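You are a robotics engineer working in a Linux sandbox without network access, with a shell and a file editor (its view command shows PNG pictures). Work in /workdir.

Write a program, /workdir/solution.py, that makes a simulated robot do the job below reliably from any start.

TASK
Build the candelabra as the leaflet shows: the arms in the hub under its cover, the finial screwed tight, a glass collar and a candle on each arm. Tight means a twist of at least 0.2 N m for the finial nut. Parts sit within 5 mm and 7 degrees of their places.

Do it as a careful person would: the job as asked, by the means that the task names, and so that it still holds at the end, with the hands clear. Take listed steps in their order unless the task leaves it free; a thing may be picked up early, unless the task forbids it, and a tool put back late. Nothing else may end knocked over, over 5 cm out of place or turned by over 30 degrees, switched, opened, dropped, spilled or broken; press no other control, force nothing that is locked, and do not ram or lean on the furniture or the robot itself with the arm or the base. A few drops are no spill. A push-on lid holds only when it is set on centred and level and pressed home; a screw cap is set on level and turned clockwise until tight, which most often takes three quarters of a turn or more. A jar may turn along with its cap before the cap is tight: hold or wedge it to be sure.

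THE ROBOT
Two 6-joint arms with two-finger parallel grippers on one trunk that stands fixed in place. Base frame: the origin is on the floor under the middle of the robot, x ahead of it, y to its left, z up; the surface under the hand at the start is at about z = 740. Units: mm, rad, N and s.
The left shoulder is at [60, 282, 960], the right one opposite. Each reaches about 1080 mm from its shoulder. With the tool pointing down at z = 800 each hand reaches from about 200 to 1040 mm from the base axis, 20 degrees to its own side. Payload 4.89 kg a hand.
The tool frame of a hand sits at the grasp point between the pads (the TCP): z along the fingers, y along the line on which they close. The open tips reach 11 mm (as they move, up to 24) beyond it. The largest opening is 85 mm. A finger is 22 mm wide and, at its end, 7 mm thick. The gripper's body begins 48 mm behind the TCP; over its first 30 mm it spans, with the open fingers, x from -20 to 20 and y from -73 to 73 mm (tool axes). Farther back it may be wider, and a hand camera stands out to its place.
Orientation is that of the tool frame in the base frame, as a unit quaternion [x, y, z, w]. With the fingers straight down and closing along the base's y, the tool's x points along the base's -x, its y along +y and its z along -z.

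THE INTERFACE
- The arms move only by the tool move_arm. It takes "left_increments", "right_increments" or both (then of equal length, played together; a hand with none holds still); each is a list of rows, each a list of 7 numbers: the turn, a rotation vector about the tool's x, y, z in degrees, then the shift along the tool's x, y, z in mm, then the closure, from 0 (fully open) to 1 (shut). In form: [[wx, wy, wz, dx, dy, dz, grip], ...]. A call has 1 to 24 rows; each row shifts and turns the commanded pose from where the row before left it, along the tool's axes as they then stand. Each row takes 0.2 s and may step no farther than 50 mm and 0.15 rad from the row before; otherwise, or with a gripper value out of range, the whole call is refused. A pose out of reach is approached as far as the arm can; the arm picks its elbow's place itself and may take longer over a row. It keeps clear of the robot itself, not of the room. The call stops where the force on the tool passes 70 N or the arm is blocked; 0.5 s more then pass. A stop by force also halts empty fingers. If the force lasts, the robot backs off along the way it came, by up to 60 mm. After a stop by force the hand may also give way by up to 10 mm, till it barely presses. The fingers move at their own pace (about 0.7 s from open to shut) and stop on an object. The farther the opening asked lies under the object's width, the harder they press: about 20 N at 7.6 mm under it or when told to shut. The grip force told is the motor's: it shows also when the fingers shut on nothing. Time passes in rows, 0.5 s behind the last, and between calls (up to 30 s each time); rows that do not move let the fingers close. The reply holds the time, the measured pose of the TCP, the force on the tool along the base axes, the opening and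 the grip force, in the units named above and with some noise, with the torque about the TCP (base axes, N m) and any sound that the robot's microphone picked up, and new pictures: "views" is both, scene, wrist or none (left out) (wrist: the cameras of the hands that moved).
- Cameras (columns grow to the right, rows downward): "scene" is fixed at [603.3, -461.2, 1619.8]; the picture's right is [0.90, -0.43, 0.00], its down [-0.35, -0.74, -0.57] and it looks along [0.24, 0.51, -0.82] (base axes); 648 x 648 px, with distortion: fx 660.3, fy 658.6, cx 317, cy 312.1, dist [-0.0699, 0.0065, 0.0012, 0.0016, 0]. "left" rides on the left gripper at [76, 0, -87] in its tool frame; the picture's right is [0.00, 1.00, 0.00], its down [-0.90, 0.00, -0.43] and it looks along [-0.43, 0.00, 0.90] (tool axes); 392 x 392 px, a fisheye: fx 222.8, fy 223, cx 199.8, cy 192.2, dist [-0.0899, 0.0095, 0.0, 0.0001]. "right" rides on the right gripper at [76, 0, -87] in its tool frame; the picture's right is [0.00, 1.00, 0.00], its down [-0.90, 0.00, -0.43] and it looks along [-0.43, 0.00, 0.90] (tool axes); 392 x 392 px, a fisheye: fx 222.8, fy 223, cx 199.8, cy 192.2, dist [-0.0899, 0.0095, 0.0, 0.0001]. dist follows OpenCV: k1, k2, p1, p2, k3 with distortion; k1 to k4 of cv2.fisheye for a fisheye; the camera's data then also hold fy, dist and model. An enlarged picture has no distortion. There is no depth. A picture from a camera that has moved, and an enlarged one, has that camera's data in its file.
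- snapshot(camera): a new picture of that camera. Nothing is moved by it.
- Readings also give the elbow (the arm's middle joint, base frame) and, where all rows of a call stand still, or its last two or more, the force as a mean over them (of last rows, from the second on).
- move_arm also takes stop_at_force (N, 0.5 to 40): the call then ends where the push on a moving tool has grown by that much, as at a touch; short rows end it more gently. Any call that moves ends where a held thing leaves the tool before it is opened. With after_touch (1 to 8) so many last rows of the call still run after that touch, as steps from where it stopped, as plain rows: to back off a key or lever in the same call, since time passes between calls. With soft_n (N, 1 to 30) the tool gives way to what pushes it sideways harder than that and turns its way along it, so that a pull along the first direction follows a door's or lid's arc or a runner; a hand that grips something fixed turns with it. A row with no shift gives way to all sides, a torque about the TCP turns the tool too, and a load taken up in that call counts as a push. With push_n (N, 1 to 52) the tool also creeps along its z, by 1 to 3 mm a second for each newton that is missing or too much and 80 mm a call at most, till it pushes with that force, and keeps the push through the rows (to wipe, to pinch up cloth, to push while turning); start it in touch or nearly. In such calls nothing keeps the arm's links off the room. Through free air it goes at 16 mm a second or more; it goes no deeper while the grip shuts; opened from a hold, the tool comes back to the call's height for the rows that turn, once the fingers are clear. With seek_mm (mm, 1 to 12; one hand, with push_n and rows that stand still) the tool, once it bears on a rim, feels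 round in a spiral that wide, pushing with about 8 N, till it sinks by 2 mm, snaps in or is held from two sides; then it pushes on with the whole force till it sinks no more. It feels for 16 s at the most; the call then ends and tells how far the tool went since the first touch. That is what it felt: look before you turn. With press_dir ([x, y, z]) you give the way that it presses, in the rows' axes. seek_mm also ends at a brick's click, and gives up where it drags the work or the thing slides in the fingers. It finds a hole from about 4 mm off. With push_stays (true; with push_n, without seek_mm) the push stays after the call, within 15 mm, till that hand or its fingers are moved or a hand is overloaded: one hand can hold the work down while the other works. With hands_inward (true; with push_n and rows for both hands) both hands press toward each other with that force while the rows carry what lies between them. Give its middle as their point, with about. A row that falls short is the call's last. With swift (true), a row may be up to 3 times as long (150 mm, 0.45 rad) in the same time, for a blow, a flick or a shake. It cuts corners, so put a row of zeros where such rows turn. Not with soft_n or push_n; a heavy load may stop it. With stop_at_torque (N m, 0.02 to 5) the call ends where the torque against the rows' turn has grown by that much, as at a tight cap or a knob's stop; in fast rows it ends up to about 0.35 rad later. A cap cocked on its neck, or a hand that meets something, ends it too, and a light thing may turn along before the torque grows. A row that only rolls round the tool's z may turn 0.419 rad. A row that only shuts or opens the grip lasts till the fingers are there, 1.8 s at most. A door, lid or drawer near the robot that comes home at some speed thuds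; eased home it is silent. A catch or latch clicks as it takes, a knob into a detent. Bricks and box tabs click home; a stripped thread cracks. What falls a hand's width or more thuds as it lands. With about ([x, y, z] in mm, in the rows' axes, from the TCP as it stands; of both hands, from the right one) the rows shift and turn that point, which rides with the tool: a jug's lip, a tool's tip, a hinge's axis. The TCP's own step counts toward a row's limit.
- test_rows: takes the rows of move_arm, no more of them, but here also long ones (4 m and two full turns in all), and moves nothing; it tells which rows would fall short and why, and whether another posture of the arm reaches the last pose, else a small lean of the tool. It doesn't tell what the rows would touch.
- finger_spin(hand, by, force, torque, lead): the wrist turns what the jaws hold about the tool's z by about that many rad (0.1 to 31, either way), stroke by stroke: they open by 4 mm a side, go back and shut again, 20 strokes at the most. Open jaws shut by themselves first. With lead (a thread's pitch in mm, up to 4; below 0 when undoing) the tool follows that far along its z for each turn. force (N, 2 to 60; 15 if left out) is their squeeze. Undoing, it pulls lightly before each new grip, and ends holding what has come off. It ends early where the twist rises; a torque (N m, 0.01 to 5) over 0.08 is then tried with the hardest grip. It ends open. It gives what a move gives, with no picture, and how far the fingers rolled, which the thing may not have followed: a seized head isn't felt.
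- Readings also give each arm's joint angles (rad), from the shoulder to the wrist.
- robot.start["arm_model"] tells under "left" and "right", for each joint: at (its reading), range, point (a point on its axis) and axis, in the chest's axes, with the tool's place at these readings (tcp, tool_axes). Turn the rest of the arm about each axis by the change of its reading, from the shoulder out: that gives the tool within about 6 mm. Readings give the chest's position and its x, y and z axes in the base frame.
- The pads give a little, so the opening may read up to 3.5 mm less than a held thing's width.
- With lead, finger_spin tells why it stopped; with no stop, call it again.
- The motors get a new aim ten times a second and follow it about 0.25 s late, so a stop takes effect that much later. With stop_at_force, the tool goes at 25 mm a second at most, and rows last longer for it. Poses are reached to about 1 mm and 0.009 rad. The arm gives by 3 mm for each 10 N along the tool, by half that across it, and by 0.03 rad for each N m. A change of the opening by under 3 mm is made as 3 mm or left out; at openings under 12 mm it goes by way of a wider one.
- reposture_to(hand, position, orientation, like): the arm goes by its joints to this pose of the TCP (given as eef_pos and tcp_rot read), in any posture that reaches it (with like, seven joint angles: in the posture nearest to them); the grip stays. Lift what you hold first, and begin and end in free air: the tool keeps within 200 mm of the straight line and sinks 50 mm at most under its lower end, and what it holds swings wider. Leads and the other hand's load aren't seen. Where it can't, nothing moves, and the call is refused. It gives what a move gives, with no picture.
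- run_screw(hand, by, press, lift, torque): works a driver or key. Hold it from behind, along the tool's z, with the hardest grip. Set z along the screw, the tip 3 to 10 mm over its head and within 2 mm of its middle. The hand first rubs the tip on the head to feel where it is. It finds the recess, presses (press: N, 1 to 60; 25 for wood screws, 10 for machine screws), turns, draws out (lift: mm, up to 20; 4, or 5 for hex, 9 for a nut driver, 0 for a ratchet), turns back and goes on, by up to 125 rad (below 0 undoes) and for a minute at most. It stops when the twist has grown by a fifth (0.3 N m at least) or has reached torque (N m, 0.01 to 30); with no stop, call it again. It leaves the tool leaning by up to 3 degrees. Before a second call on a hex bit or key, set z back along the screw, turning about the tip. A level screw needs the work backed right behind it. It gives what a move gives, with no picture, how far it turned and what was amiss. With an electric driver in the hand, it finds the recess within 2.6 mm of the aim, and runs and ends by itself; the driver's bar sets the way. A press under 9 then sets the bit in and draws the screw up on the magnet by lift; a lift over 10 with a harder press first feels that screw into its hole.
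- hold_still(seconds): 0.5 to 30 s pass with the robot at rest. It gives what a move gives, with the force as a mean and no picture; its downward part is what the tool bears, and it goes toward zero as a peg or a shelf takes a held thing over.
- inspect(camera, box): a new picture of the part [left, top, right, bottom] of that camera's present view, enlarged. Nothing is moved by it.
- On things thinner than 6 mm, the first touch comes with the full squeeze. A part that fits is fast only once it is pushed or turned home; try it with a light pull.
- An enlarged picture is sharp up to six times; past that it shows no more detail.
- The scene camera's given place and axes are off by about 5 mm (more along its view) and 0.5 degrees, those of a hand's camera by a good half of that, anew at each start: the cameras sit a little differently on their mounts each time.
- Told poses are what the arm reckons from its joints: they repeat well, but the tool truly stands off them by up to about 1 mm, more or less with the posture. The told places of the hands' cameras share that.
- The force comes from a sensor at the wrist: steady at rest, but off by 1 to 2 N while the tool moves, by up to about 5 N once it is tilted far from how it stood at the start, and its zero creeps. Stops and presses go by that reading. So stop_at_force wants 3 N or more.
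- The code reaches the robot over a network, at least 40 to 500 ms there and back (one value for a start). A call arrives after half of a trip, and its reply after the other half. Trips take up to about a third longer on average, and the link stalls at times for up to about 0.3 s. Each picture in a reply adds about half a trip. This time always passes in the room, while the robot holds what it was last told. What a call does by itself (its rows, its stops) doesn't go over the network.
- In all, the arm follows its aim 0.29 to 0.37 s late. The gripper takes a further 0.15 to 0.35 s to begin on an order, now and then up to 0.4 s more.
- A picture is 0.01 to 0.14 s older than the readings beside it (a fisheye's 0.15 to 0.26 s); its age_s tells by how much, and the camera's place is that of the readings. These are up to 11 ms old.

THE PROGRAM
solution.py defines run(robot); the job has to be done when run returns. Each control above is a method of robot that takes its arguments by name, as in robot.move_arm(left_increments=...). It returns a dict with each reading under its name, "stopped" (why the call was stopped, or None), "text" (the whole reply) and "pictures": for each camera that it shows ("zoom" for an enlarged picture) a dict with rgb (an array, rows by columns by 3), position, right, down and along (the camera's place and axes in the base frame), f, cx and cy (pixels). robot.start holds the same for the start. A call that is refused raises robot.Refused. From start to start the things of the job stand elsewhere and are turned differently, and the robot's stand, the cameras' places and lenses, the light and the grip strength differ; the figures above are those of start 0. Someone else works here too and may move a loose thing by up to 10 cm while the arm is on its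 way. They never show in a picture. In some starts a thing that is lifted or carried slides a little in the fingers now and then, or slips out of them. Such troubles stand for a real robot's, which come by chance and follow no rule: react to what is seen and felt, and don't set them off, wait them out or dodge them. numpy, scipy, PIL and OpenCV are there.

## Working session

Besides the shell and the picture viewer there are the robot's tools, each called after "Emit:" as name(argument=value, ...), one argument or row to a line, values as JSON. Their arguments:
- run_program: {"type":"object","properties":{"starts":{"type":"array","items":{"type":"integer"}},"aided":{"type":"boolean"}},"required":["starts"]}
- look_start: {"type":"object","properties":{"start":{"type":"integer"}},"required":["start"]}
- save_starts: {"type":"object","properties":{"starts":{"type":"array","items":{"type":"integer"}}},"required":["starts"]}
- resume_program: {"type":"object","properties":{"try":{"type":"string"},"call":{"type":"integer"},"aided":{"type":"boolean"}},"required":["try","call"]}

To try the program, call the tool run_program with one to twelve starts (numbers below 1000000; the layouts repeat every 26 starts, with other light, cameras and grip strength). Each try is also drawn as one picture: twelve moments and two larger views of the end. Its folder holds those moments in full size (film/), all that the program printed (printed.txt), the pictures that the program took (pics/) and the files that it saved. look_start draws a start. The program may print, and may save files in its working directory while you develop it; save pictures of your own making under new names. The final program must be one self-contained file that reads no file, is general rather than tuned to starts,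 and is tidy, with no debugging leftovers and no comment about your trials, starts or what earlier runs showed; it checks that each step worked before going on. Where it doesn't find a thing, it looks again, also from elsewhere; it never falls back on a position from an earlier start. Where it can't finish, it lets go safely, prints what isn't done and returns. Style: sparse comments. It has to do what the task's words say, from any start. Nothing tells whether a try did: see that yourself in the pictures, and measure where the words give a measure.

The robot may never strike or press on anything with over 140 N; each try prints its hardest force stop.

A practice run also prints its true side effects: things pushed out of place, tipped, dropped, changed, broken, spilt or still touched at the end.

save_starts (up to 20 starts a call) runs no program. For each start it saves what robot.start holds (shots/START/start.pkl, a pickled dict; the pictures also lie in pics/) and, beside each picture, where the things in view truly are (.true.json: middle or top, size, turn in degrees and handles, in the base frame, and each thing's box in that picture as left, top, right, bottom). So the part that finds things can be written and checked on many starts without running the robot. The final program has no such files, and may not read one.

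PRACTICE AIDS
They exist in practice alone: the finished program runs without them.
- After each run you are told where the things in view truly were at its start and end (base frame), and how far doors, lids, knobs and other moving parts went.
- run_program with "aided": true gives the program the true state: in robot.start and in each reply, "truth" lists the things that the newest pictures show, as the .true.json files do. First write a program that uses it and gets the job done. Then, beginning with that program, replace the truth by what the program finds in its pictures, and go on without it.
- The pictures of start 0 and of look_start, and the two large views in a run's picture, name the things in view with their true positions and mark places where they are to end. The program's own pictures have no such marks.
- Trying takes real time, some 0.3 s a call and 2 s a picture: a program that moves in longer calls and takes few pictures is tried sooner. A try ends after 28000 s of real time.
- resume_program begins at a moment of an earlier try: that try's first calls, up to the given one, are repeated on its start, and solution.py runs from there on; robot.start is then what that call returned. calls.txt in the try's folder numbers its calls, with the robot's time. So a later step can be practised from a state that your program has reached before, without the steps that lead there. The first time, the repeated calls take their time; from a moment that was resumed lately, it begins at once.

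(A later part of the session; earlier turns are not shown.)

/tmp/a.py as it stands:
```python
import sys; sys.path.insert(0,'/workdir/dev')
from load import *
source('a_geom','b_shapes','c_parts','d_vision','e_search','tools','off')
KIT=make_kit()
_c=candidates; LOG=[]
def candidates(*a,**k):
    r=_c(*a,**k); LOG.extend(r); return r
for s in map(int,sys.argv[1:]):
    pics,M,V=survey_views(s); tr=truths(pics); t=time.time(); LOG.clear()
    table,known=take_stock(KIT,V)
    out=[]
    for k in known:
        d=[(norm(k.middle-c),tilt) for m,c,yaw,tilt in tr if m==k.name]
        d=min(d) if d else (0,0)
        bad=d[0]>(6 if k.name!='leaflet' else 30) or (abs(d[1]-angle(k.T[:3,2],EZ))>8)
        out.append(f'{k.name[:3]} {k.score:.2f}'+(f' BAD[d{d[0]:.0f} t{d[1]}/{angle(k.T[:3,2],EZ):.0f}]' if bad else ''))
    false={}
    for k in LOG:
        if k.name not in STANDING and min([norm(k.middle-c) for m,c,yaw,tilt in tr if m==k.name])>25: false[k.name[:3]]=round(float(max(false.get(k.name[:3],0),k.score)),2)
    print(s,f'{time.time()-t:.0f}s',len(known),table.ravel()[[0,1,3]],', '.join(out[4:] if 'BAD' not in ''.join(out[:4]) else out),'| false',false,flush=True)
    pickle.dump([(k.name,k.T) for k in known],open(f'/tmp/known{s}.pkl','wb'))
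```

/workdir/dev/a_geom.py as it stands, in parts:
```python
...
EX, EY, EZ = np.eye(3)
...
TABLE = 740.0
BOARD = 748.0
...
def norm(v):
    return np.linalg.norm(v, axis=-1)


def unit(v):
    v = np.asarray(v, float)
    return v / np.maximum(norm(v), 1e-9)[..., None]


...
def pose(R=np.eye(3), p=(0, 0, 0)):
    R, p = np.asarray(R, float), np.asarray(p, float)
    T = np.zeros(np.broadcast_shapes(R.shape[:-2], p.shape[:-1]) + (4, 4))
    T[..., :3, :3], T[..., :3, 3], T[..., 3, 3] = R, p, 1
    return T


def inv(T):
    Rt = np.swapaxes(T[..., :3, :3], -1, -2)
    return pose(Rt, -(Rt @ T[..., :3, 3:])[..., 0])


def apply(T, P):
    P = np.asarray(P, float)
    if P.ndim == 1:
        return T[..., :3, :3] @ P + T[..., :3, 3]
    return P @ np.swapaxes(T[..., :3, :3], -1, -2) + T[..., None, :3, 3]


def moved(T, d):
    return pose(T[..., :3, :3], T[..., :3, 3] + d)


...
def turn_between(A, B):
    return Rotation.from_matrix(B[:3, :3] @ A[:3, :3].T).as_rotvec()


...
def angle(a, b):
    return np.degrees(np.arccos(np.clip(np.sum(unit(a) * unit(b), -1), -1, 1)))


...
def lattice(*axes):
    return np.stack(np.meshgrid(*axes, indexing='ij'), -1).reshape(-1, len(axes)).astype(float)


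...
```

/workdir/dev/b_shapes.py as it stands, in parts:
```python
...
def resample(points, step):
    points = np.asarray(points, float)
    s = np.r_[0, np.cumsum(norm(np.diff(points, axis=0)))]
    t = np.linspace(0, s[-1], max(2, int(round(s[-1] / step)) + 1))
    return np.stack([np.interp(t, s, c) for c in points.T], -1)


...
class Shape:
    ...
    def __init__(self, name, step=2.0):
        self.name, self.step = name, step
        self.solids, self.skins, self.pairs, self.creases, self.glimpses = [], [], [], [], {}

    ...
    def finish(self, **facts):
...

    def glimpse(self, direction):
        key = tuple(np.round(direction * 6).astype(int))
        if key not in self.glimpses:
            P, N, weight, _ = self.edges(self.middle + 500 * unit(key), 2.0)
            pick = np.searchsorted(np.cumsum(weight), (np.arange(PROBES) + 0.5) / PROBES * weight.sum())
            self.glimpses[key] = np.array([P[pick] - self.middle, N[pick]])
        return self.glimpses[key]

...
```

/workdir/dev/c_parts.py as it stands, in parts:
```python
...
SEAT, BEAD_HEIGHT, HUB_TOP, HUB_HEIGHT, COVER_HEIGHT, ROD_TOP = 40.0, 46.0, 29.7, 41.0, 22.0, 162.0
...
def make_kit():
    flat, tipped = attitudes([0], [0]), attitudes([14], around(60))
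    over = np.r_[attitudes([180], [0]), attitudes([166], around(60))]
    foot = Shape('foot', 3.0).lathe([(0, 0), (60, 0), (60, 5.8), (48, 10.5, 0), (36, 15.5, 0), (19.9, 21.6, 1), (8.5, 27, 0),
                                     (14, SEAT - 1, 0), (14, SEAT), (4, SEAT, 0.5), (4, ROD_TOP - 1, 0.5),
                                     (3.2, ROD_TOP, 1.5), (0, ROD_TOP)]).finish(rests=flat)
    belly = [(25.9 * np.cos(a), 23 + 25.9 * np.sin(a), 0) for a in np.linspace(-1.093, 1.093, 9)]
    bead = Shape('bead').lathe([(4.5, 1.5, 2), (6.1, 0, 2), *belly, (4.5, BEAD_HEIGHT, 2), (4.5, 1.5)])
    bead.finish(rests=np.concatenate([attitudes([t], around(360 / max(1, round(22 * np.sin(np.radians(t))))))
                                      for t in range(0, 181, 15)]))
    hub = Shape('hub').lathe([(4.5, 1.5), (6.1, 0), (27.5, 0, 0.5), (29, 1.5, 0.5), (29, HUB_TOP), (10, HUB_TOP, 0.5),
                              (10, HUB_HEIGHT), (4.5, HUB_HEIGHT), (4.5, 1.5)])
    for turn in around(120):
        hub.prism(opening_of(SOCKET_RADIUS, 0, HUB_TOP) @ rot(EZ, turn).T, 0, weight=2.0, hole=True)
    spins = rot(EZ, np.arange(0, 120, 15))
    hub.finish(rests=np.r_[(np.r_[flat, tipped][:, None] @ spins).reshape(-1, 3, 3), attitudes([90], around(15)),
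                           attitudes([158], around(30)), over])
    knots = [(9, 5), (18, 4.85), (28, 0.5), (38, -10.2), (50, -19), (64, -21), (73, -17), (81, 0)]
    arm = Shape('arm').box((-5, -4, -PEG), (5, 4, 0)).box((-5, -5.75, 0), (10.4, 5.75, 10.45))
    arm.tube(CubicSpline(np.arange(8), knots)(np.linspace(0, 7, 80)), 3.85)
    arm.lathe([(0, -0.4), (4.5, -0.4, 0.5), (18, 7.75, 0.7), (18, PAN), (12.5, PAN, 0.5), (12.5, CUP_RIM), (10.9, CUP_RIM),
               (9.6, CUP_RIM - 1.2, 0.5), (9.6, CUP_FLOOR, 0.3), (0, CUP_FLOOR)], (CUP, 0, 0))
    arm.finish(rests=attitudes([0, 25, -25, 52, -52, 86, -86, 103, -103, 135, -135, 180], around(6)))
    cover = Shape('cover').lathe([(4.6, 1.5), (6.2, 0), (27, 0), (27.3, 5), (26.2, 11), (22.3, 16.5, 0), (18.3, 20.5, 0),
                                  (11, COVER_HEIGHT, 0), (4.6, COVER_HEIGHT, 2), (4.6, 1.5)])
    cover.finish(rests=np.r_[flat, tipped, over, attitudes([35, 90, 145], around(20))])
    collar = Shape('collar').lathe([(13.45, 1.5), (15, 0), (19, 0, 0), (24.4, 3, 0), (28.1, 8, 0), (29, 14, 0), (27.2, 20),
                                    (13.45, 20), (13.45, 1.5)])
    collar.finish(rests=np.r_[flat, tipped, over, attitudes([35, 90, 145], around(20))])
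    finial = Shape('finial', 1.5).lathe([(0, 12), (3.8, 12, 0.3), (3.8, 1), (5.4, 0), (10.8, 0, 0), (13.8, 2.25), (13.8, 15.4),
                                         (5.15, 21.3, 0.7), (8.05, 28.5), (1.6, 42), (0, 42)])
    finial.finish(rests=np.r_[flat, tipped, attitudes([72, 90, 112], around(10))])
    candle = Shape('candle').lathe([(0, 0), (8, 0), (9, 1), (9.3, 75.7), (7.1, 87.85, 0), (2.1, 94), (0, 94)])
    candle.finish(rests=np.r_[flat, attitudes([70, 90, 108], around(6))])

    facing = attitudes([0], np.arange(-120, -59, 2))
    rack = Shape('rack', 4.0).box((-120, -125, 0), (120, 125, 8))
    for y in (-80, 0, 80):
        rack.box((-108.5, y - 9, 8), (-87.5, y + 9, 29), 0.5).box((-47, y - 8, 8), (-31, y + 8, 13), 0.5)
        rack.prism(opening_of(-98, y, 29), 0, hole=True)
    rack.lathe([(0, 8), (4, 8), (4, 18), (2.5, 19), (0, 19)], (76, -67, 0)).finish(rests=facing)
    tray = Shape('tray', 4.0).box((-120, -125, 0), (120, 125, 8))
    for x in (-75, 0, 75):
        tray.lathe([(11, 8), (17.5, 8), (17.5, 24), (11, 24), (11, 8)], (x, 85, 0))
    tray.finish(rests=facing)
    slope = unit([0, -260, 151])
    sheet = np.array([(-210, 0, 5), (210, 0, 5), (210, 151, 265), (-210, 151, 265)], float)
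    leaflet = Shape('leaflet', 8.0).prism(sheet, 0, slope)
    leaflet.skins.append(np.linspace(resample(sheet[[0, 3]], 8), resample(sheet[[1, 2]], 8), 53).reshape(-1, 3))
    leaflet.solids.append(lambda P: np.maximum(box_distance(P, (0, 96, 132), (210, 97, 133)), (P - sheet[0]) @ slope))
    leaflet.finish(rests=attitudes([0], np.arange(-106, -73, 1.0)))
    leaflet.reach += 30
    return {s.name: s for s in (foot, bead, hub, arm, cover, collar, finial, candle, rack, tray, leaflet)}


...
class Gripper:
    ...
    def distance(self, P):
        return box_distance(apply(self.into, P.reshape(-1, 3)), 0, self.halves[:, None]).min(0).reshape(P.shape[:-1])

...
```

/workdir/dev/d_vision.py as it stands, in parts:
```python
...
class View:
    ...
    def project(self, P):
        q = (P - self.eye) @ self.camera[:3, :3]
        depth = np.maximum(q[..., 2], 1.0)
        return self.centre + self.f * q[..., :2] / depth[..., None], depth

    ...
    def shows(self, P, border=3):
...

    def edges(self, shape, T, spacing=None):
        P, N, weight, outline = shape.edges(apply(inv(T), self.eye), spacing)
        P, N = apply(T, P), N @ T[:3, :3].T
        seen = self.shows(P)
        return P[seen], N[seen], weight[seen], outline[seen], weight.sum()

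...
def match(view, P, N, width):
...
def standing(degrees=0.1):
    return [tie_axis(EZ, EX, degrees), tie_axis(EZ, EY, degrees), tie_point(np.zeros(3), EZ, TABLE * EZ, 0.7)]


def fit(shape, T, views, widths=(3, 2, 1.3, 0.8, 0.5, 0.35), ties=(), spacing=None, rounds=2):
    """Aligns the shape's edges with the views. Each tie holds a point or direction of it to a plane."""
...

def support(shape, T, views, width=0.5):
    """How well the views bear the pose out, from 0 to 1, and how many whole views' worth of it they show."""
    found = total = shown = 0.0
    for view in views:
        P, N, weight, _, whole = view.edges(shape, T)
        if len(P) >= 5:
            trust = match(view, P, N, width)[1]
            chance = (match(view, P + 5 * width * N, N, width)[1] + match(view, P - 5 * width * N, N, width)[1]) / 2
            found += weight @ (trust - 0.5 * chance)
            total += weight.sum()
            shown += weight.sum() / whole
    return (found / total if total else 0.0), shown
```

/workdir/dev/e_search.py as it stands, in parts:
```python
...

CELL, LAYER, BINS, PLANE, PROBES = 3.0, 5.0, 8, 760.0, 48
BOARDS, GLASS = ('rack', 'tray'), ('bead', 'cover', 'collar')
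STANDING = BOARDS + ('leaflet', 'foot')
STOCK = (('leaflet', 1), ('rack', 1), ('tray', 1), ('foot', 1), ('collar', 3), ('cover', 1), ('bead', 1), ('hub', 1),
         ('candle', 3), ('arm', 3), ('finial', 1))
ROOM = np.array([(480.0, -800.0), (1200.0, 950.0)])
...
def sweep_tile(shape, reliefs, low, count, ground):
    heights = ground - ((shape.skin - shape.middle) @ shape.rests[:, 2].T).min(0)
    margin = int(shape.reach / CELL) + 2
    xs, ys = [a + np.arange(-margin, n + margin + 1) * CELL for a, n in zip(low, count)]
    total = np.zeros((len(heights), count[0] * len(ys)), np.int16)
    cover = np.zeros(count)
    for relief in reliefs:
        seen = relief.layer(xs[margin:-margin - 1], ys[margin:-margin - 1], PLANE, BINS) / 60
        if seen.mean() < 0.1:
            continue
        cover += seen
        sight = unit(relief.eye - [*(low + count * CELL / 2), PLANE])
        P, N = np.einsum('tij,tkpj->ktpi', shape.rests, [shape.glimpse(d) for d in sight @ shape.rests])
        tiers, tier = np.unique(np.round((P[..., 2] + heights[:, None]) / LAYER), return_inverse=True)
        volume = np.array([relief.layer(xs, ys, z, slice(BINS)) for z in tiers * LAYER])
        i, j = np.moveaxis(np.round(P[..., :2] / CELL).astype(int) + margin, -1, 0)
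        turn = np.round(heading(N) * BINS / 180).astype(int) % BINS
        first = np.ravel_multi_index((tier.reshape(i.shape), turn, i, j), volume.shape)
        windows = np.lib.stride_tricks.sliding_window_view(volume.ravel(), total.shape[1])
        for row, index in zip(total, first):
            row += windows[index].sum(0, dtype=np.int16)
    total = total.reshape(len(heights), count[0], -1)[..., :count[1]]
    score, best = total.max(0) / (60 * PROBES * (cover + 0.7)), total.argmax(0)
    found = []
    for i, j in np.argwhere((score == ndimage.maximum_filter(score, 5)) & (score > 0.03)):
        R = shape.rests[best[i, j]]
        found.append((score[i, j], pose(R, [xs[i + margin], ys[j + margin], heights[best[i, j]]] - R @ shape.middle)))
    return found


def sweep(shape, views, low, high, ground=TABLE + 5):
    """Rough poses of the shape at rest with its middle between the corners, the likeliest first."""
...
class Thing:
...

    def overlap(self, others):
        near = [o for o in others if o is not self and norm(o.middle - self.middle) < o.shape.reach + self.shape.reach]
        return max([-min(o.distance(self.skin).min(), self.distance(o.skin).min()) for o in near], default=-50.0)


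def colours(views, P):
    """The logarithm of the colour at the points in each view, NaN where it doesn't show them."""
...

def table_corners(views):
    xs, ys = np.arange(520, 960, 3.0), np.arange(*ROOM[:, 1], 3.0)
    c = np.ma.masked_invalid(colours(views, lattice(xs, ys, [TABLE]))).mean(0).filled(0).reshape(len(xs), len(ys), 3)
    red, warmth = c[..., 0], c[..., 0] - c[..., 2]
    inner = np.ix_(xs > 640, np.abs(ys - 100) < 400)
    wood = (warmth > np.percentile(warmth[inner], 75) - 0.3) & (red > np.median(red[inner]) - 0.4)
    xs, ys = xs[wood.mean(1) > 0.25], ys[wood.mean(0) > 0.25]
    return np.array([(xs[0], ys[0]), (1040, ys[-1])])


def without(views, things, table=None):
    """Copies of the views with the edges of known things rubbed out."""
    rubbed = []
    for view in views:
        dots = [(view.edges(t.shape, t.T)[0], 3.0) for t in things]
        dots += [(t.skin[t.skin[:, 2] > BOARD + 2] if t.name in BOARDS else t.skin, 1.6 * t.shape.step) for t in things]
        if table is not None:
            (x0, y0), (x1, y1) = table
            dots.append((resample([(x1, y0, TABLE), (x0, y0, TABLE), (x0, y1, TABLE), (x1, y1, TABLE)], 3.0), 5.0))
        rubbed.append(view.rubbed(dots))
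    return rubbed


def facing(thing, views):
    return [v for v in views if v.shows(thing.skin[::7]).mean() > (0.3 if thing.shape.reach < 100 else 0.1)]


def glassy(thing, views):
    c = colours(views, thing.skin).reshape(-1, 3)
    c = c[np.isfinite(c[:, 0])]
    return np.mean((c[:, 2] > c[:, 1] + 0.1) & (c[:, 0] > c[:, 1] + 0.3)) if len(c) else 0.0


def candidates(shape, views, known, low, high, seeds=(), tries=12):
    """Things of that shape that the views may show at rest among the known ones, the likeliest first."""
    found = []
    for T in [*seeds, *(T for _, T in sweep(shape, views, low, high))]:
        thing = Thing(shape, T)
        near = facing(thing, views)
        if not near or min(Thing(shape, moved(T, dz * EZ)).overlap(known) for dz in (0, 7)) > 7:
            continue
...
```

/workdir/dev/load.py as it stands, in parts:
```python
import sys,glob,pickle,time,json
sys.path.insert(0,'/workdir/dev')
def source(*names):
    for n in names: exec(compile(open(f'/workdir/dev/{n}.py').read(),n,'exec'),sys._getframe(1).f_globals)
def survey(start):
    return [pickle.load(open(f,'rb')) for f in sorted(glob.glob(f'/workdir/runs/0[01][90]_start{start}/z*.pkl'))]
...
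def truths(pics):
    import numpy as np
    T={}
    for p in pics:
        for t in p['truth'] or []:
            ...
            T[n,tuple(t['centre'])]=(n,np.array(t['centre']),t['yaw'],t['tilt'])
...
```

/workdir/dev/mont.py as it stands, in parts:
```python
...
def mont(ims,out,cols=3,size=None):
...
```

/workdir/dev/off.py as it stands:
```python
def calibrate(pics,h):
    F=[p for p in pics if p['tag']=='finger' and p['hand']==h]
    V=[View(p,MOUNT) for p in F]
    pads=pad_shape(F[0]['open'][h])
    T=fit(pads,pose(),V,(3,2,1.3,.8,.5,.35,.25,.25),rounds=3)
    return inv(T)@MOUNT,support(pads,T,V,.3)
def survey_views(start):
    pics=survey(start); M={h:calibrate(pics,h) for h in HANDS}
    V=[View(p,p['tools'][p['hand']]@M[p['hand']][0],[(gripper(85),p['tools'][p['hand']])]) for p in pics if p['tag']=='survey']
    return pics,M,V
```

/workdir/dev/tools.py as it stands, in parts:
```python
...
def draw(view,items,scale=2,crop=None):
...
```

View /workdir/m1.png

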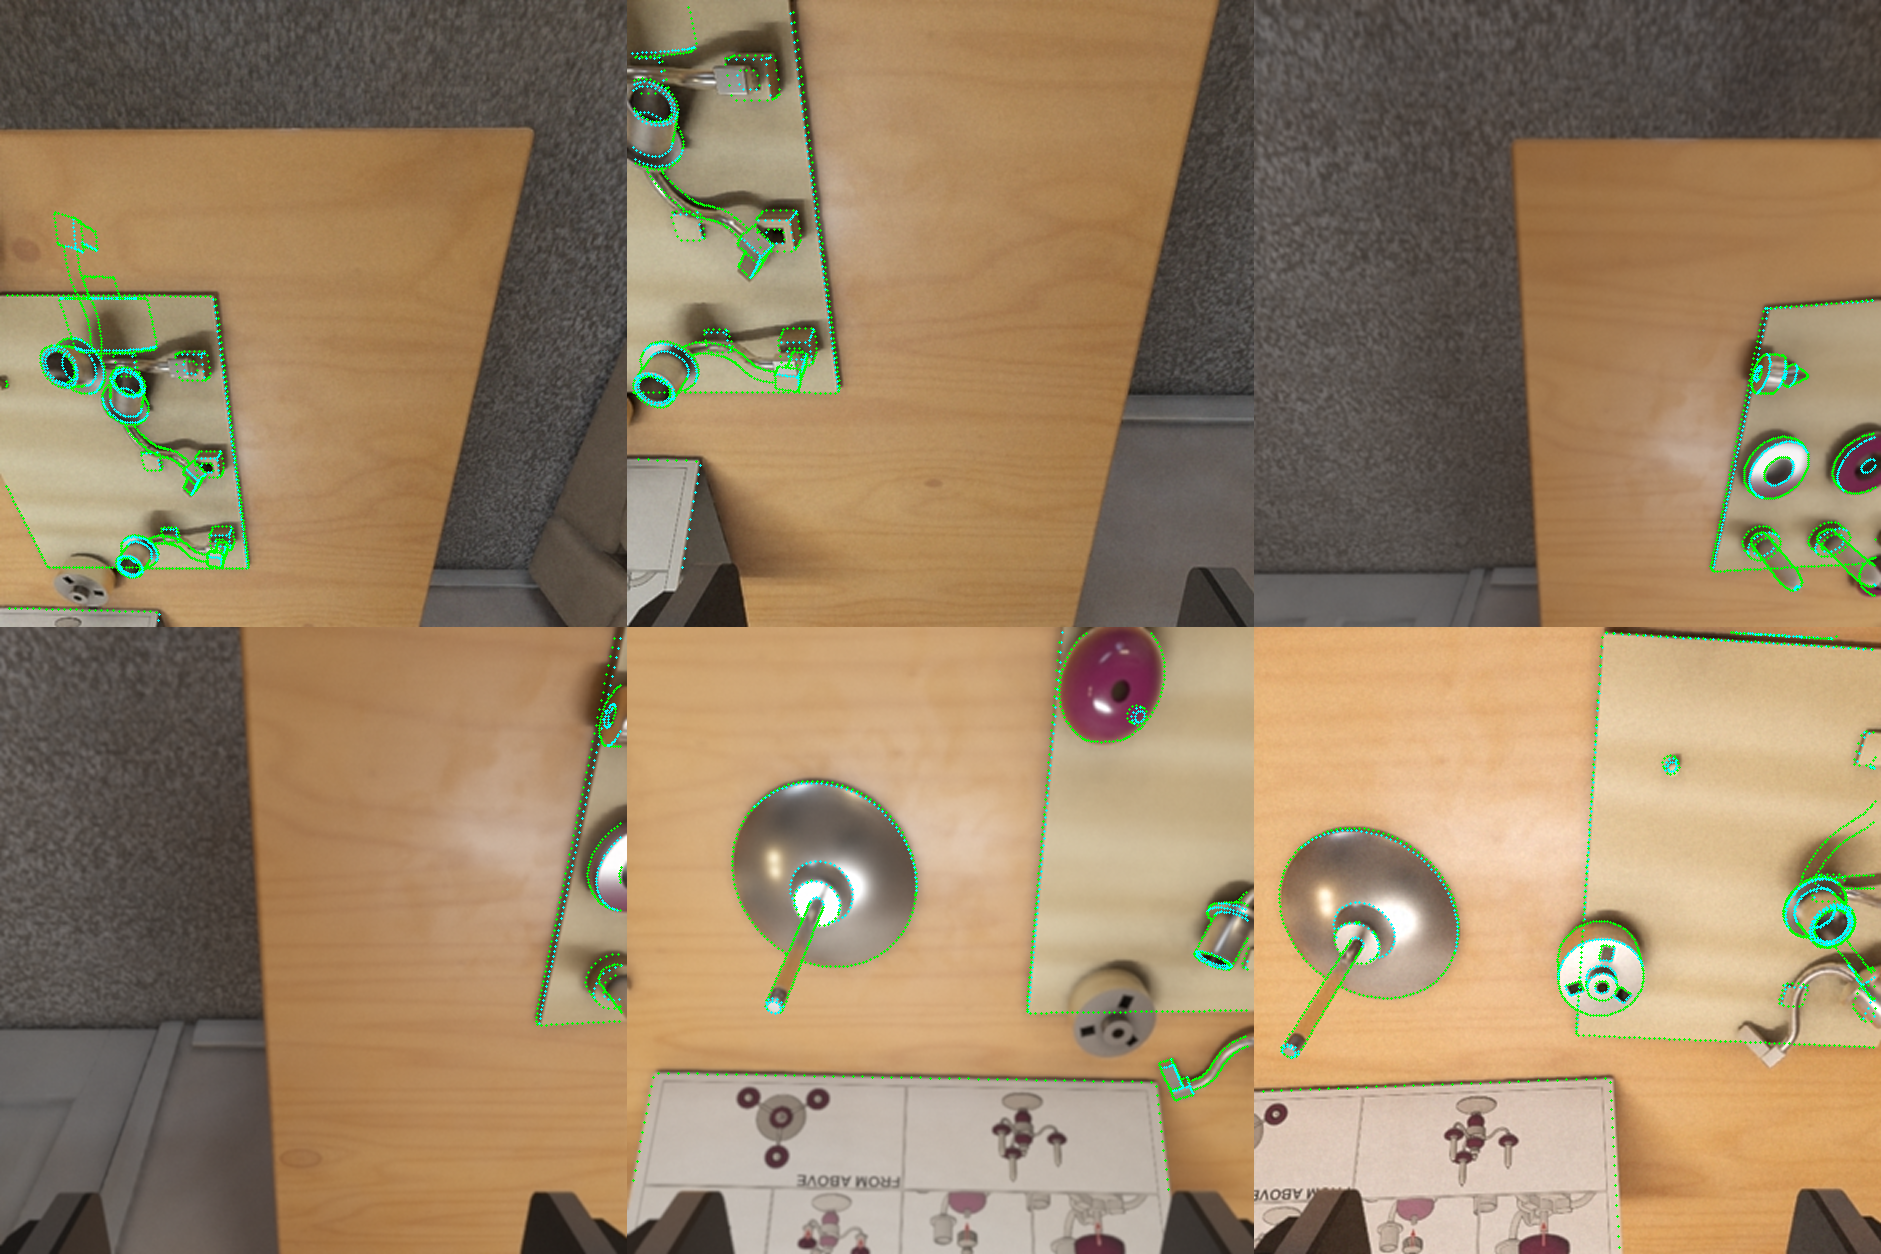

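```bash
cd /workdir; python3 - <<'E'
p='/workdir/dev/b_shapes.py'; s=open(p).read()
old=s[s.index("    def glimpse"):s.index("    def edges")]
new='''    def zone(self, P):
        axis, *cuts = self.zones
        return np.searchsorted(cuts, np.hypot(P[:, 0], P[:, 1]) if axis == 'r' else P[:, 'xyz'.index(axis)])

    def glimpse(self, direction):
        """An equal number of edge points and normals from each zone, as seen from afar."""
        key = tuple(np.round(direction * 6).astype(int))
        if key not in self.glimpses:
            P, N, weight, _ = self.edges(self.middle + 500 * unit(key), 2.0)
            zone, picks = self.zone(P), []
            for k in range(3):
                share = weight * (zone == k) if np.sum(zone == k) > 4 else weight
                picks.append(np.searchsorted(np.cumsum(share), (np.arange(PROBES) + 0.3 + 0.2 * k) / PROBES * share.sum()))
            self.glimpses[key] = np.array([P[picks] - self.middle, N[picks]]).reshape(2, -1, 3)
        return self.glimpses[key]

'''
open(p,'w').write(s.replace(old,new))

p='/workdir/dev/c_parts.py'; s=open(p).read()
s=s.replace("(0, ROD_TOP)]).finish(rests=flat)","(0, ROD_TOP)]).finish(rests=flat, zones=('z', 15, 45))")
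s=s.replace("""    bead.finish(rests=np.concatenate(""","""    bead.finish(zones=('r', 8), rests=np.concatenate(""")
s=s.replace("hub.finish(rests=","hub.finish(zones=('r', 11, 26), usual=(0, 28), rests=")
s=s.replace("arm.finish(rests=","arm.finish(zones=('x', 12, 61), usual=(0, 115), rests=")
s=s.replace("cover.finish(rests=","cover.finish(zones=('r', 8), usual=(0, 28), rests=")
s=s.replace("collar.finish(rests=","collar.finish(zones=('r', 16), usual=(0, 28), rests=")
s=s.replace("finial.finish(rests=","finial.finish(zones=('z', 8, 20), rests=")
s=s.replace("candle.finish(rests=","candle.finish(zones=('z', 40, 74), usual=(0, 10), rests=")
s=s.replace("(76, -67, 0)).finish(rests=facing)","(76, -67, 0)).finish(rests=facing, zones=('z', 8.5))")
s=s.replace("tray.finish(rests=facing)","tray.finish(rests=facing, zones=('z', 8.5))")
s=s.replace("leaflet.finish(rests=","leaflet.finish(zones=('x', -209, 209), rests=")
open(p,'w').write(s)
p='/workdir/dev/b_shapes.py'; s=open(p).read()
s=s.replace("        self.name, self.step = name, step\n","        self.name, self.step, self.zones, self.usual = name, step, ('z',), (0, 180)\n")
s=s.replace("    def zone(self","""    def likelihood(self, R):
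        tilt = angle(R[..., :3, 2], EZ)
        return np.where((tilt >= self.usual[0]) & (tilt <= self.usual[1]), 1.0, 0.65)

    def zone(self""")
open(p,'w').write(s)

p='/workdir/dev/d_vision.py'; s=open(p).read()
s=s[:s.index("def support")]+'''def support(shape, T, views, width=0.5):
    """How well the views bear the pose out in all zones of the shape, from 0 to 1."""
    found, total, shown = np.zeros(3), np.zeros(3), 0.0
    for view in views:
        P, N, weight, _, whole = view.edges(shape, T)
        if len(P) >= 5:
            trust = match(view, P, N, width)[1]
            chance = (match(view, P + 5 * width * N, N, width)[1] + match(view, P - 5 * width * N, N, width)[1]) / 2
            u, v = np.round(view.project(P)[0]).astype(int).T
            zone = shape.zone(apply(inv(T), P))
            found += np.bincount(zone, weight * (trust - 0.5 * chance), 3)
            total += np.bincount(zone, weight * (0.35 + 0.65 * view.kept[v, u]), 3)
            shown += weight.sum() / whole
    if not shown:
        return 0.0
    share = np.sqrt(total) / np.sqrt(total).sum()
    return (np.prod((np.maximum(found / (total + 1), 0) + 0.03) ** share) - 0.03) * shown / (shown + 0.15)
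'''
open(p,'w').write(s)

p='/workdir/dev/e_search.py'; s=open(p).read()
s=s.replace("760.0, 48","760.0, 20")
s=s.replace("total = np.zeros((len(heights), count[0] * len(ys)), np.int16)","total = np.zeros((len(heights), 3, count[0] * len(ys)), np.int16)")
s=s.replace("row += windows[index].sum(0, dtype=np.int16)","row += windows[index.reshape(3, -1)].sum(1, dtype=np.int16)")
s=s.replace("""    total = total.reshape(len(heights), count[0], -1)[..., :count[1]]
    score, best = total.max(0) / (60 * PROBES * (cover + 0.7)), total.argmax(0)
""","""    total = total.reshape(len(heights), 3, count[0], -1)[..., :count[1]] / np.float32(60 * PROBES * (cover + 0.7))
    total = np.prod(np.maximum(total, 0) + 0.02, 1) * np.float32(shape.likelihood(shape.rests) ** 3)[:, None, None]
    score, best = np.cbrt(total.max(0)) - 0.02, total.argmax(0)
""")
s=s.replace("""    def overlap(self, others):
        near = [o for o in others if o is not self and norm(o.middle - self.middle) < o.shape.reach + self.shape.reach]
        return max([-min(o.distance(self.skin).min(), self.distance(o.skin).min()) for o in near], default=-50.0)
""","""    def near(self, others, gap=0.0):
        return [o for o in others if o is not self and norm(o.middle - self.middle) < o.shape.reach + self.shape.reach + gap]

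    def intrudes(self, others, depth):
        for other in self.near(others):
            gaps = other.distance(self.skin)
            if gaps.min() < -depth or (other.name not in BOARDS and np.mean(gaps < 2) > 0.2):
                return True
        return False
""")
s=s[:s.index("def table_corners")]+'''def table_corners(views):
    xs, ys = np.arange(520, 960, 3.0), np.arange(*ROOM[:, 1], 3.0)
    c = np.ma.masked_invalid(colours(views, lattice(xs, ys, [TABLE]))).mean(0).filled(0).reshape(len(xs), len(ys), 3)
    red, warmth = c[..., 0], c[..., 0] - c[..., 2]
    inner = np.ix_(xs > 640, np.abs(ys - 100) < 400)
    wood = (warmth > np.percentile(warmth[inner], 75) - 0.3) & (red > np.median(red[inner]) - 0.4)
    runs, _ = ndimage.label(ndimage.binary_closing(wood.mean(0) > 0.2, np.ones(9)))
    across = runs == np.bincount(runs)[1:].argmax() + 1
    return np.array([(xs[wood[:, across].mean(1) > 0.25][0], ys[across][0]), (1040, ys[across][-1])])


def without(views, things, table=None, fixtures=False):
    """Copies of the views with the edges of known things rubbed out."""
    rubbed = []
    for view in views:
        dots = []
        for thing in things:
            rim, skin = view.edges(thing.shape, thing.T)[0], thing.skin
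            if thing.name in BOARDS:
                plate = np.abs(apply(inv(thing.T), rim)).max(1) > 118
                rim, skin = (rim, skin[skin[:, 2] > BOARD + 3]) if fixtures else (rim[plate], skin[:0])
            dots += [(rim, 3.0), (skin, 1.5 * thing.shape.step)]
        if table is not None:
            (x0, y0), (x1, y1) = table
            dots.append((resample([(x1, y0, TABLE), (x0, y0, TABLE), (x0, y1, TABLE), (x1, y1, TABLE)], 3.0), 5.0))
        rubbed.append(view.rubbed(dots))
    return rubbed


def facing(thing, views):
    return [v for v in views if v.shows(thing.skin[::7]).mean() > (0.3 if thing.shape.reach < 100 else 0.1)]


def glassy(thing, views):
    c = colours(views, thing.skin).reshape(-1, 3)
    c = c[np.isfinite(c[:, 0])]
    return np.mean((c[:, 2] > c[:, 1] + 0.1) & (c[:, 0] > c[:, 1] + 0.3)) if len(c) else 0.0


def rate(thing, views, width=0.7):
    thing.score = support(thing.shape, thing.T, facing(thing, views), width) * thing.shape.likelihood(thing.T)
    return thing.score


def candidates(shape, views, known, low, high, seeds=(), tries=10):
    """Things of that shape that the views may show at rest among the known ones."""
    found = []
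    for T in [*seeds, *(T for _, T in sweep(shape, views, low, high))]:
        thing = Thing(shape, T)
        near = facing(thing, views)
        if not near or all(Thing(shape, moved(T, dz * EZ)).intrudes(known, 7) for dz in (0, 7)):
            continue
        if (glassy(thing, near) < 0.06) if shape.name in GLASS else (glassy(thing, near) > 0.25):
            continue
        thing.T = fit(shape, T, near, (3, 2, 1.4, 1, 0.7), standing() if shape.name in STANDING else (), 2.5)
        if TABLE - 9 < thing.skin[:, 2].min() < TABLE + 35:
            found.append(thing)
        tries -= 1
        if tries <= 0:
            break
    return found


def holders(name, known):
    places = {('tray', 'candle'): [(x, 85, 8) for x in (-75, 0, 75)], ('rack', 'arm'): [(-98, y, 37.5) for y in (-80, 0, 80)]}
    return [thing.T @ pose(p=p) for thing in known for p in places.get((thing.name, name), [])]


def take_stock(kit, views):
    """Finds the boards, the leaflet and the parts, the plainest first."""
    table = table_corners(views)
    known, views = [], without(views, [], table)
    for group in STOCK:
        low, high = table + [(-5, 20), (0, -20)] if group != ['leaflet'] else ((1030, -150), (1140, 400))
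        if group == ['finial']:
            views = without(views, [thing for thing in known if thing.name in BOARDS], fixtures=True)
        wanted, pool = list(group), []
        while wanted:
            for name in dict.fromkeys(wanted):
                if name not in [thing.name for thing in pool] or name == 'arm':
                    pool += candidates(kit[name], views, known, low, high, holders(name, known), 3 if name in STANDING else 10)
            pool = [thing for thing in pool if not thing.intrudes(known, 6)]
            if not pool:
                break
            known.append(max(pool, key=lambda thing: rate(thing, views)))
            wanted.remove(known[-1].name)
            views = without(views, known[-1:])
            pool = [t for t in pool if t is not known[-1] and t.name in wanted and t.score > 0.15 and not t.intrudes(known, 6)]
    return table, known
'''
old=s[s.index("STOCK ="):s.index("ROOM =")]
s=s.replace(old,"""STOCK = (['leaflet'], ['rack', 'tray'], ['foot'], ['collar'] * 3 + ['cover', 'bead'], ['hub'], ['candle'] * 3, ['arm'] * 3,
         ['finial'])
""")
open(p,'w').write(s)
E
sed -i "s/support(pads,T,V,.3)/[support(pads,T,V,.3)]/" dev/off.py
sed -i "s/or (abs(d\[1\]-angle(k.T\[:3,2\],EZ))>8)/or (abs(d[1]-angle(k.T[:3,2],EZ))>12 and k.name!='bead')/" /tmp/a.py
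export OMP_NUM_THREADS=1 OPENBLAS_NUM_THREADS=1; python3 /tmp/a.py 0 1 2 3 4 5 6 > /tmp/o1 & python3 /tmp/a.py 7 8 9 10 11 12 > /tmp/o2; wait; cat /tmp/o1 /tmp/o2
```

```text
Traceback (most recent call last):
  File "/tmp/a.py", line 10, in <module>
    table,known=take_stock(KIT,V)
                ~~~~~~~~~~^^^^^^^
  File "e_search", line 204, in take_stock
  File "/tmp/a.py", line 7, in candidates
    r=_c(*a,**k); LOG.extend(r); return r
  File "e_search", line 171, in candidates
  File "e_search", line 84, in sweep
  File "e_search", line 66, in sweep_tile
ValueError: operands could not be broadcast together with shapes (3,8991) (3,3) (3,8991) 
Traceback (most recent call last):
  File "/tmp/a.py", line 10, in <module>
    table,known=take_stock(KIT,V)
                ~~~~~~~~~~^^^^^^^
  File "e_search", line 204, in take_stock
  File "/tmp/a.py", line 7, in candidates
    r=_c(*a,**k); LOG.extend(r); return r
  File "e_search", line 171, in candidates
  File "e_search", line 84, in sweep
  File "e_search", line 66, in sweep_tile
ValueError: operands could not be broadcast together with shapes (3,8991) (3,3) (3,8991) 
```

```bash
cd /workdir; sed -i 's/volume.ravel(), total.shape\[1\])/volume.ravel(), total.shape[2])/' dev/e_search.py
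export OMP_NUM_THREADS=1 OPENBLAS_NUM_THREADS=1; python3 /tmp/a.py 0 1 2 3 4 5 6 > /tmp/o1 & python3 /tmp/a.py 7 8 9 10 11 12 > /tmp/o2; wait; cat /tmp/o1 /tmp/o2
```

```text
0 47s 17 [ 604. -497.  757.] col 0.63, col 0.59, col 0.59, cov 0.47, bea 0.45, hub 0.42, can 0.34, can 0.32, can 0.28, arm 0.27, arm 0.21, arm 0.20 BAD[d9 t0/2], fin 0.24 | false {'col': 0.11, 'cov': 0.34, 'bea': 0.42, 'hub': 0.12, 'can': 0.14, 'arm': 0.12, 'fin': 0.12}
1 43s 17 [ 601. -497.  754.] col 0.51, bea 0.48, col 0.48, col 0.46, cov 0.36, hub 0.51, can 0.31 BAD[d590 t0/3], can 0.28, can 0.26, arm 0.27, arm 0.23, arm 0.16 BAD[d8 t0/1], fin 0.18 BAD[d14 t90/11] | false {'col': 0.19, 'cov': 0.31, 'bea': 0.36, 'hub': 0.29, 'can': 0.31, 'arm': 0.09, 'fin': 0.17}
2 39s 17 [ 601. -497.  757.] col 0.54, col 0.53, col 0.53, cov 0.44, bea 0.38, hub 0.44, can 0.31, can 0.30, can 0.25, arm 0.28, arm 0.28, arm 0.20, fin 0.21 | false {'col': 0.21, 'cov': 0.34, 'bea': 0.38, 'hub': 0.1, 'can': 0.15, 'arm': 0.09, 'fin': 0.17}
3 40s 17 [ 604. -398.  856.] col 0.58, col 0.51, col 0.51, bea 0.45, cov 0.44, hub 0.35, can 0.31, can 0.29, can 0.26, arm 0.34, arm 0.29, arm 0.17, fin 0.18 BAD[d15 t90/11] | false {'col': 0.13, 'cov': 0.43, 'bea': 0.34, 'hub': 0.1, 'can': 0.12, 'arm': 0.1, 'fin': 0.12}
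4 39s 17 [ 601. -497.  757.] col 0.54, col 0.54, col 0.52, cov 0.47, bea 0.44, hub 0.30, can 0.32, can 0.29, can 0.28, arm 0.30, arm 0.20, arm 0.15 BAD[d208 t49/88], fin 0.17 BAD[d17 t90/13] | false {'col': 0.18, 'cov': 0.36, 'bea': 0.33, 'hub': 0.23, 'can': 0.18, 'arm': 0.16, 'fin': 0.16}
5 41s 17 [ 604. -701.  556.] col 0.55, col 0.55, col 0.46, cov 0.40, bea 0.27, hub 0.55, can 0.31, can 0.30, can 0.29, arm 0.19 BAD[d7 t85/86], arm 0.12, arm 0.10 BAD[d20 t90/50], fin 0.17 BAD[d474 t90/34] | false {'col': 0.23, 'cov': 0.3, 'bea': 0.31, 'hub': 0.1, 'can': 0.12, 'arm': 0.12, 'fin': 0.17}
6 38s 17 [ 604. -398.  856.] col 0.52, col 0.50, cov 0.50, col 0.47, bea 0.42, hub 0.45, can 0.31, can 0.29, can 0.27, arm 0.35, arm 0.28, arm 0.16 BAD[d23 t0/32], fin 0.23 | false {'col': 0.22, 'cov': 0.38, 'bea': 0.35, 'hub': 0.12, 'can': 0.11, 'arm': 0.1, 'fin': 0.13}
7 48s 17 [ 601. -497.  757.] col 0.55, col 0.55, col 0.50, cov 0.42, bea 0.39, hub 0.31, can 0.31, can 0.28, can 0.27, arm 0.30, arm 0.24, arm 0.14 BAD[d36 t6/89], fin 0.22 | false {'col': 0.14, 'cov': 0.32, 'bea': 0.38, 'hub': 0.1, 'can': 0.2, 'arm': 0.14, 'fin': 0.14}
8 41s 17 [ 601. -548.  706.] col 0.58, col 0.51, col 0.49, cov 0.36, bea 0.30, hub 0.24, can 0.31, can 0.31, can 0.25, arm 0.25, arm 0.20, arm 0.14 BAD[d11 t0/4], fin 0.17 | false {'col': 0.33, 'cov': 0.35, 'bea': 0.32, 'hub': 0.14, 'can': 0.14, 'arm': 0.08, 'fin': 0.09}
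9 38s 17 [ 604. -497.  757.] col 0.58, col 0.57, col 0.57, cov 0.45, bea 0.40, hub 0.34, can 0.31, can 0.28, can 0.27, arm 0.24, arm 0.12 BAD[d25 t0/26], arm 0.10 BAD[d10 t101/93], fin 0.26 | false {'col': 0.19, 'cov': 0.39, 'bea': 0.42, 'hub': 0.1, 'can': 0.17, 'arm': 0.1, 'fin': 0.2}
10 41s 17 [ 601. -497.  757.] col 0.50, col 0.47, bea 0.44, col 0.42, cov 0.32, hub 0.31, can 0.30, can 0.27, can 0.21, arm 0.32, arm 0.25, arm 0.17 BAD[d50 t3/89], fin 0.21 | false {'col': 0.36, 'cov': 0.35, 'bea': 0.37, 'hub': 0.2, 'can': 0.14, 'arm': 0.17, 'fin': 0.17}
11 41s 17 [ 601. -497.  757.] bea 0.63, col 0.60, col 0.59, col 0.56, cov 0.54, hub 0.41, can 0.33, can 0.32, can 0.29, arm 0.37, arm 0.26, arm 0.19, fin 0.27 | false {'col': 0.15, 'cov': 0.35, 'bea': 0.38, 'hub': 0.09, 'can': 0.17, 'arm': 0.09, 'fin': 0.14}
12 41s 17 [ 601. -548.  709.] col 0.48, col 0.46, bea 0.46, cov 0.44, col 0.36, hub 0.36, can 0.28, can 0.25, can 0.24, arm 0.24, arm 0.22, arm 0.15, fin 0.18 | false {'col': 0.22, 'cov': 0.31, 'bea': 0.42, 'hub': 0.1, 'can': 0.22, 'arm': 0.08, 'fin': 0.12}
```

```bash
cd /workdir; cat > /tmp/v.py <<'E'
import sys; sys.path.insert(0,'/workdir/dev')
from load import *
source('a_geom','b_shapes','c_parts','d_vision','e_search','tools','off')
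KIT=make_kit(); IM=[]
for s in (0,8,9):
    pics,M,V=survey_views(s); known=[Thing(KIT[n],T) for n,T in pickle.load(open(f'/tmp/known{s}.pkl','rb'))]
    T=holders('arm',known)[1]; a=KIT['arm']; W=facing(Thing(a,T),V)
    print(s,apply(T,a.middle),[t[1:] for t in truths(pics) if t[0]=='arm'],support(a,T,W,.7))
    F=T
    for w in (3,2,1.4,1,.7):
        F=fit(a,F,W,(w,),spacing=2.5); print(w,(inv(T)@F)[:3,3],np.degrees(turn_between(T,F)),round(support(a,F,W,.7),3))
    for v in W[:5]+W[:max(0,5-len(W))]: 
        IM.append(cv2.resize(draw(v,[(a,T)],4,1.3),(380,380),interpolation=cv2.INTER_AREA))
mont(IM,'m1.png',5)
E
python3 /tmp/v.py
```

```text
0 [785.66 450.35 784.96] [(array([628., 431., 756.]), 120.0, 90), (array([786., 451., 784.]), -91.0, 0), (array([940., 435., 755.]), -75.0, 101)] 0.2578332349884108
3 [-0.36 -0.58  1.24] [ 0.68 -0.39  0.21] 0.268
2 [-0.54 -0.89  2.36] [ 1.15 -0.5   0.4 ] 0.273
1.4 [-0.49 -1.01  2.8 ] [ 1.23 -0.49  0.49] 0.271
1 [-0.43 -1.01  3.03] [ 1.25 -0.42  0.51] 0.271
0.7 [-0.39 -1.02  3.14] [ 1.19 -0.38  0.51] 0.272
8 [826.59 410.77 784.91] [(array([650., 408., 753.]), -109.0, 85), (array([669., 287., 756.]), -139.0, 85), (array([827., 410., 784.]), -99.0, 0)] 0.17376785710520046
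3 [ 0.34 -0.51 -0.34] [-0.44 -1.67  0.31] 0.189
2 [ 0.04 -0.77  0.83] [-0.05 -2.25  0.3 ] 0.198
1.4 [-0.1  -1.01  1.78] [ 0.24 -2.46  0.33] 0.2
1 [-0.19 -1.28  2.54] [ 0.59 -2.5   0.44] 0.201
0.7 [-0.29 -1.62  3.32] [ 1.04 -2.5   0.61] 0.202
9 [810.37 477.51 785.25] [(array([611., 343., 749.]), -35.0, 101), (array([810., 477., 784.]), -94.0, 0), (array([976., 473., 771.]), -137.0, 1)] 0.23067311599811527
3 [-0.15 -0.55  0.91] [ 0.45 -1.6   0.57] 0.231
2 [-0.35 -0.87  1.91] [ 0.82 -1.71  0.68] 0.234
1.4 [-0.43 -1.01  2.59] [ 1.1  -1.57  0.7 ] 0.238
1 [-0.54 -1.04  3.01] [ 1.36 -1.32  0.71] 0.239
0.7 [-0.57 -1.02  3.17] [ 1.45 -1.11  0.67] 0.241
```

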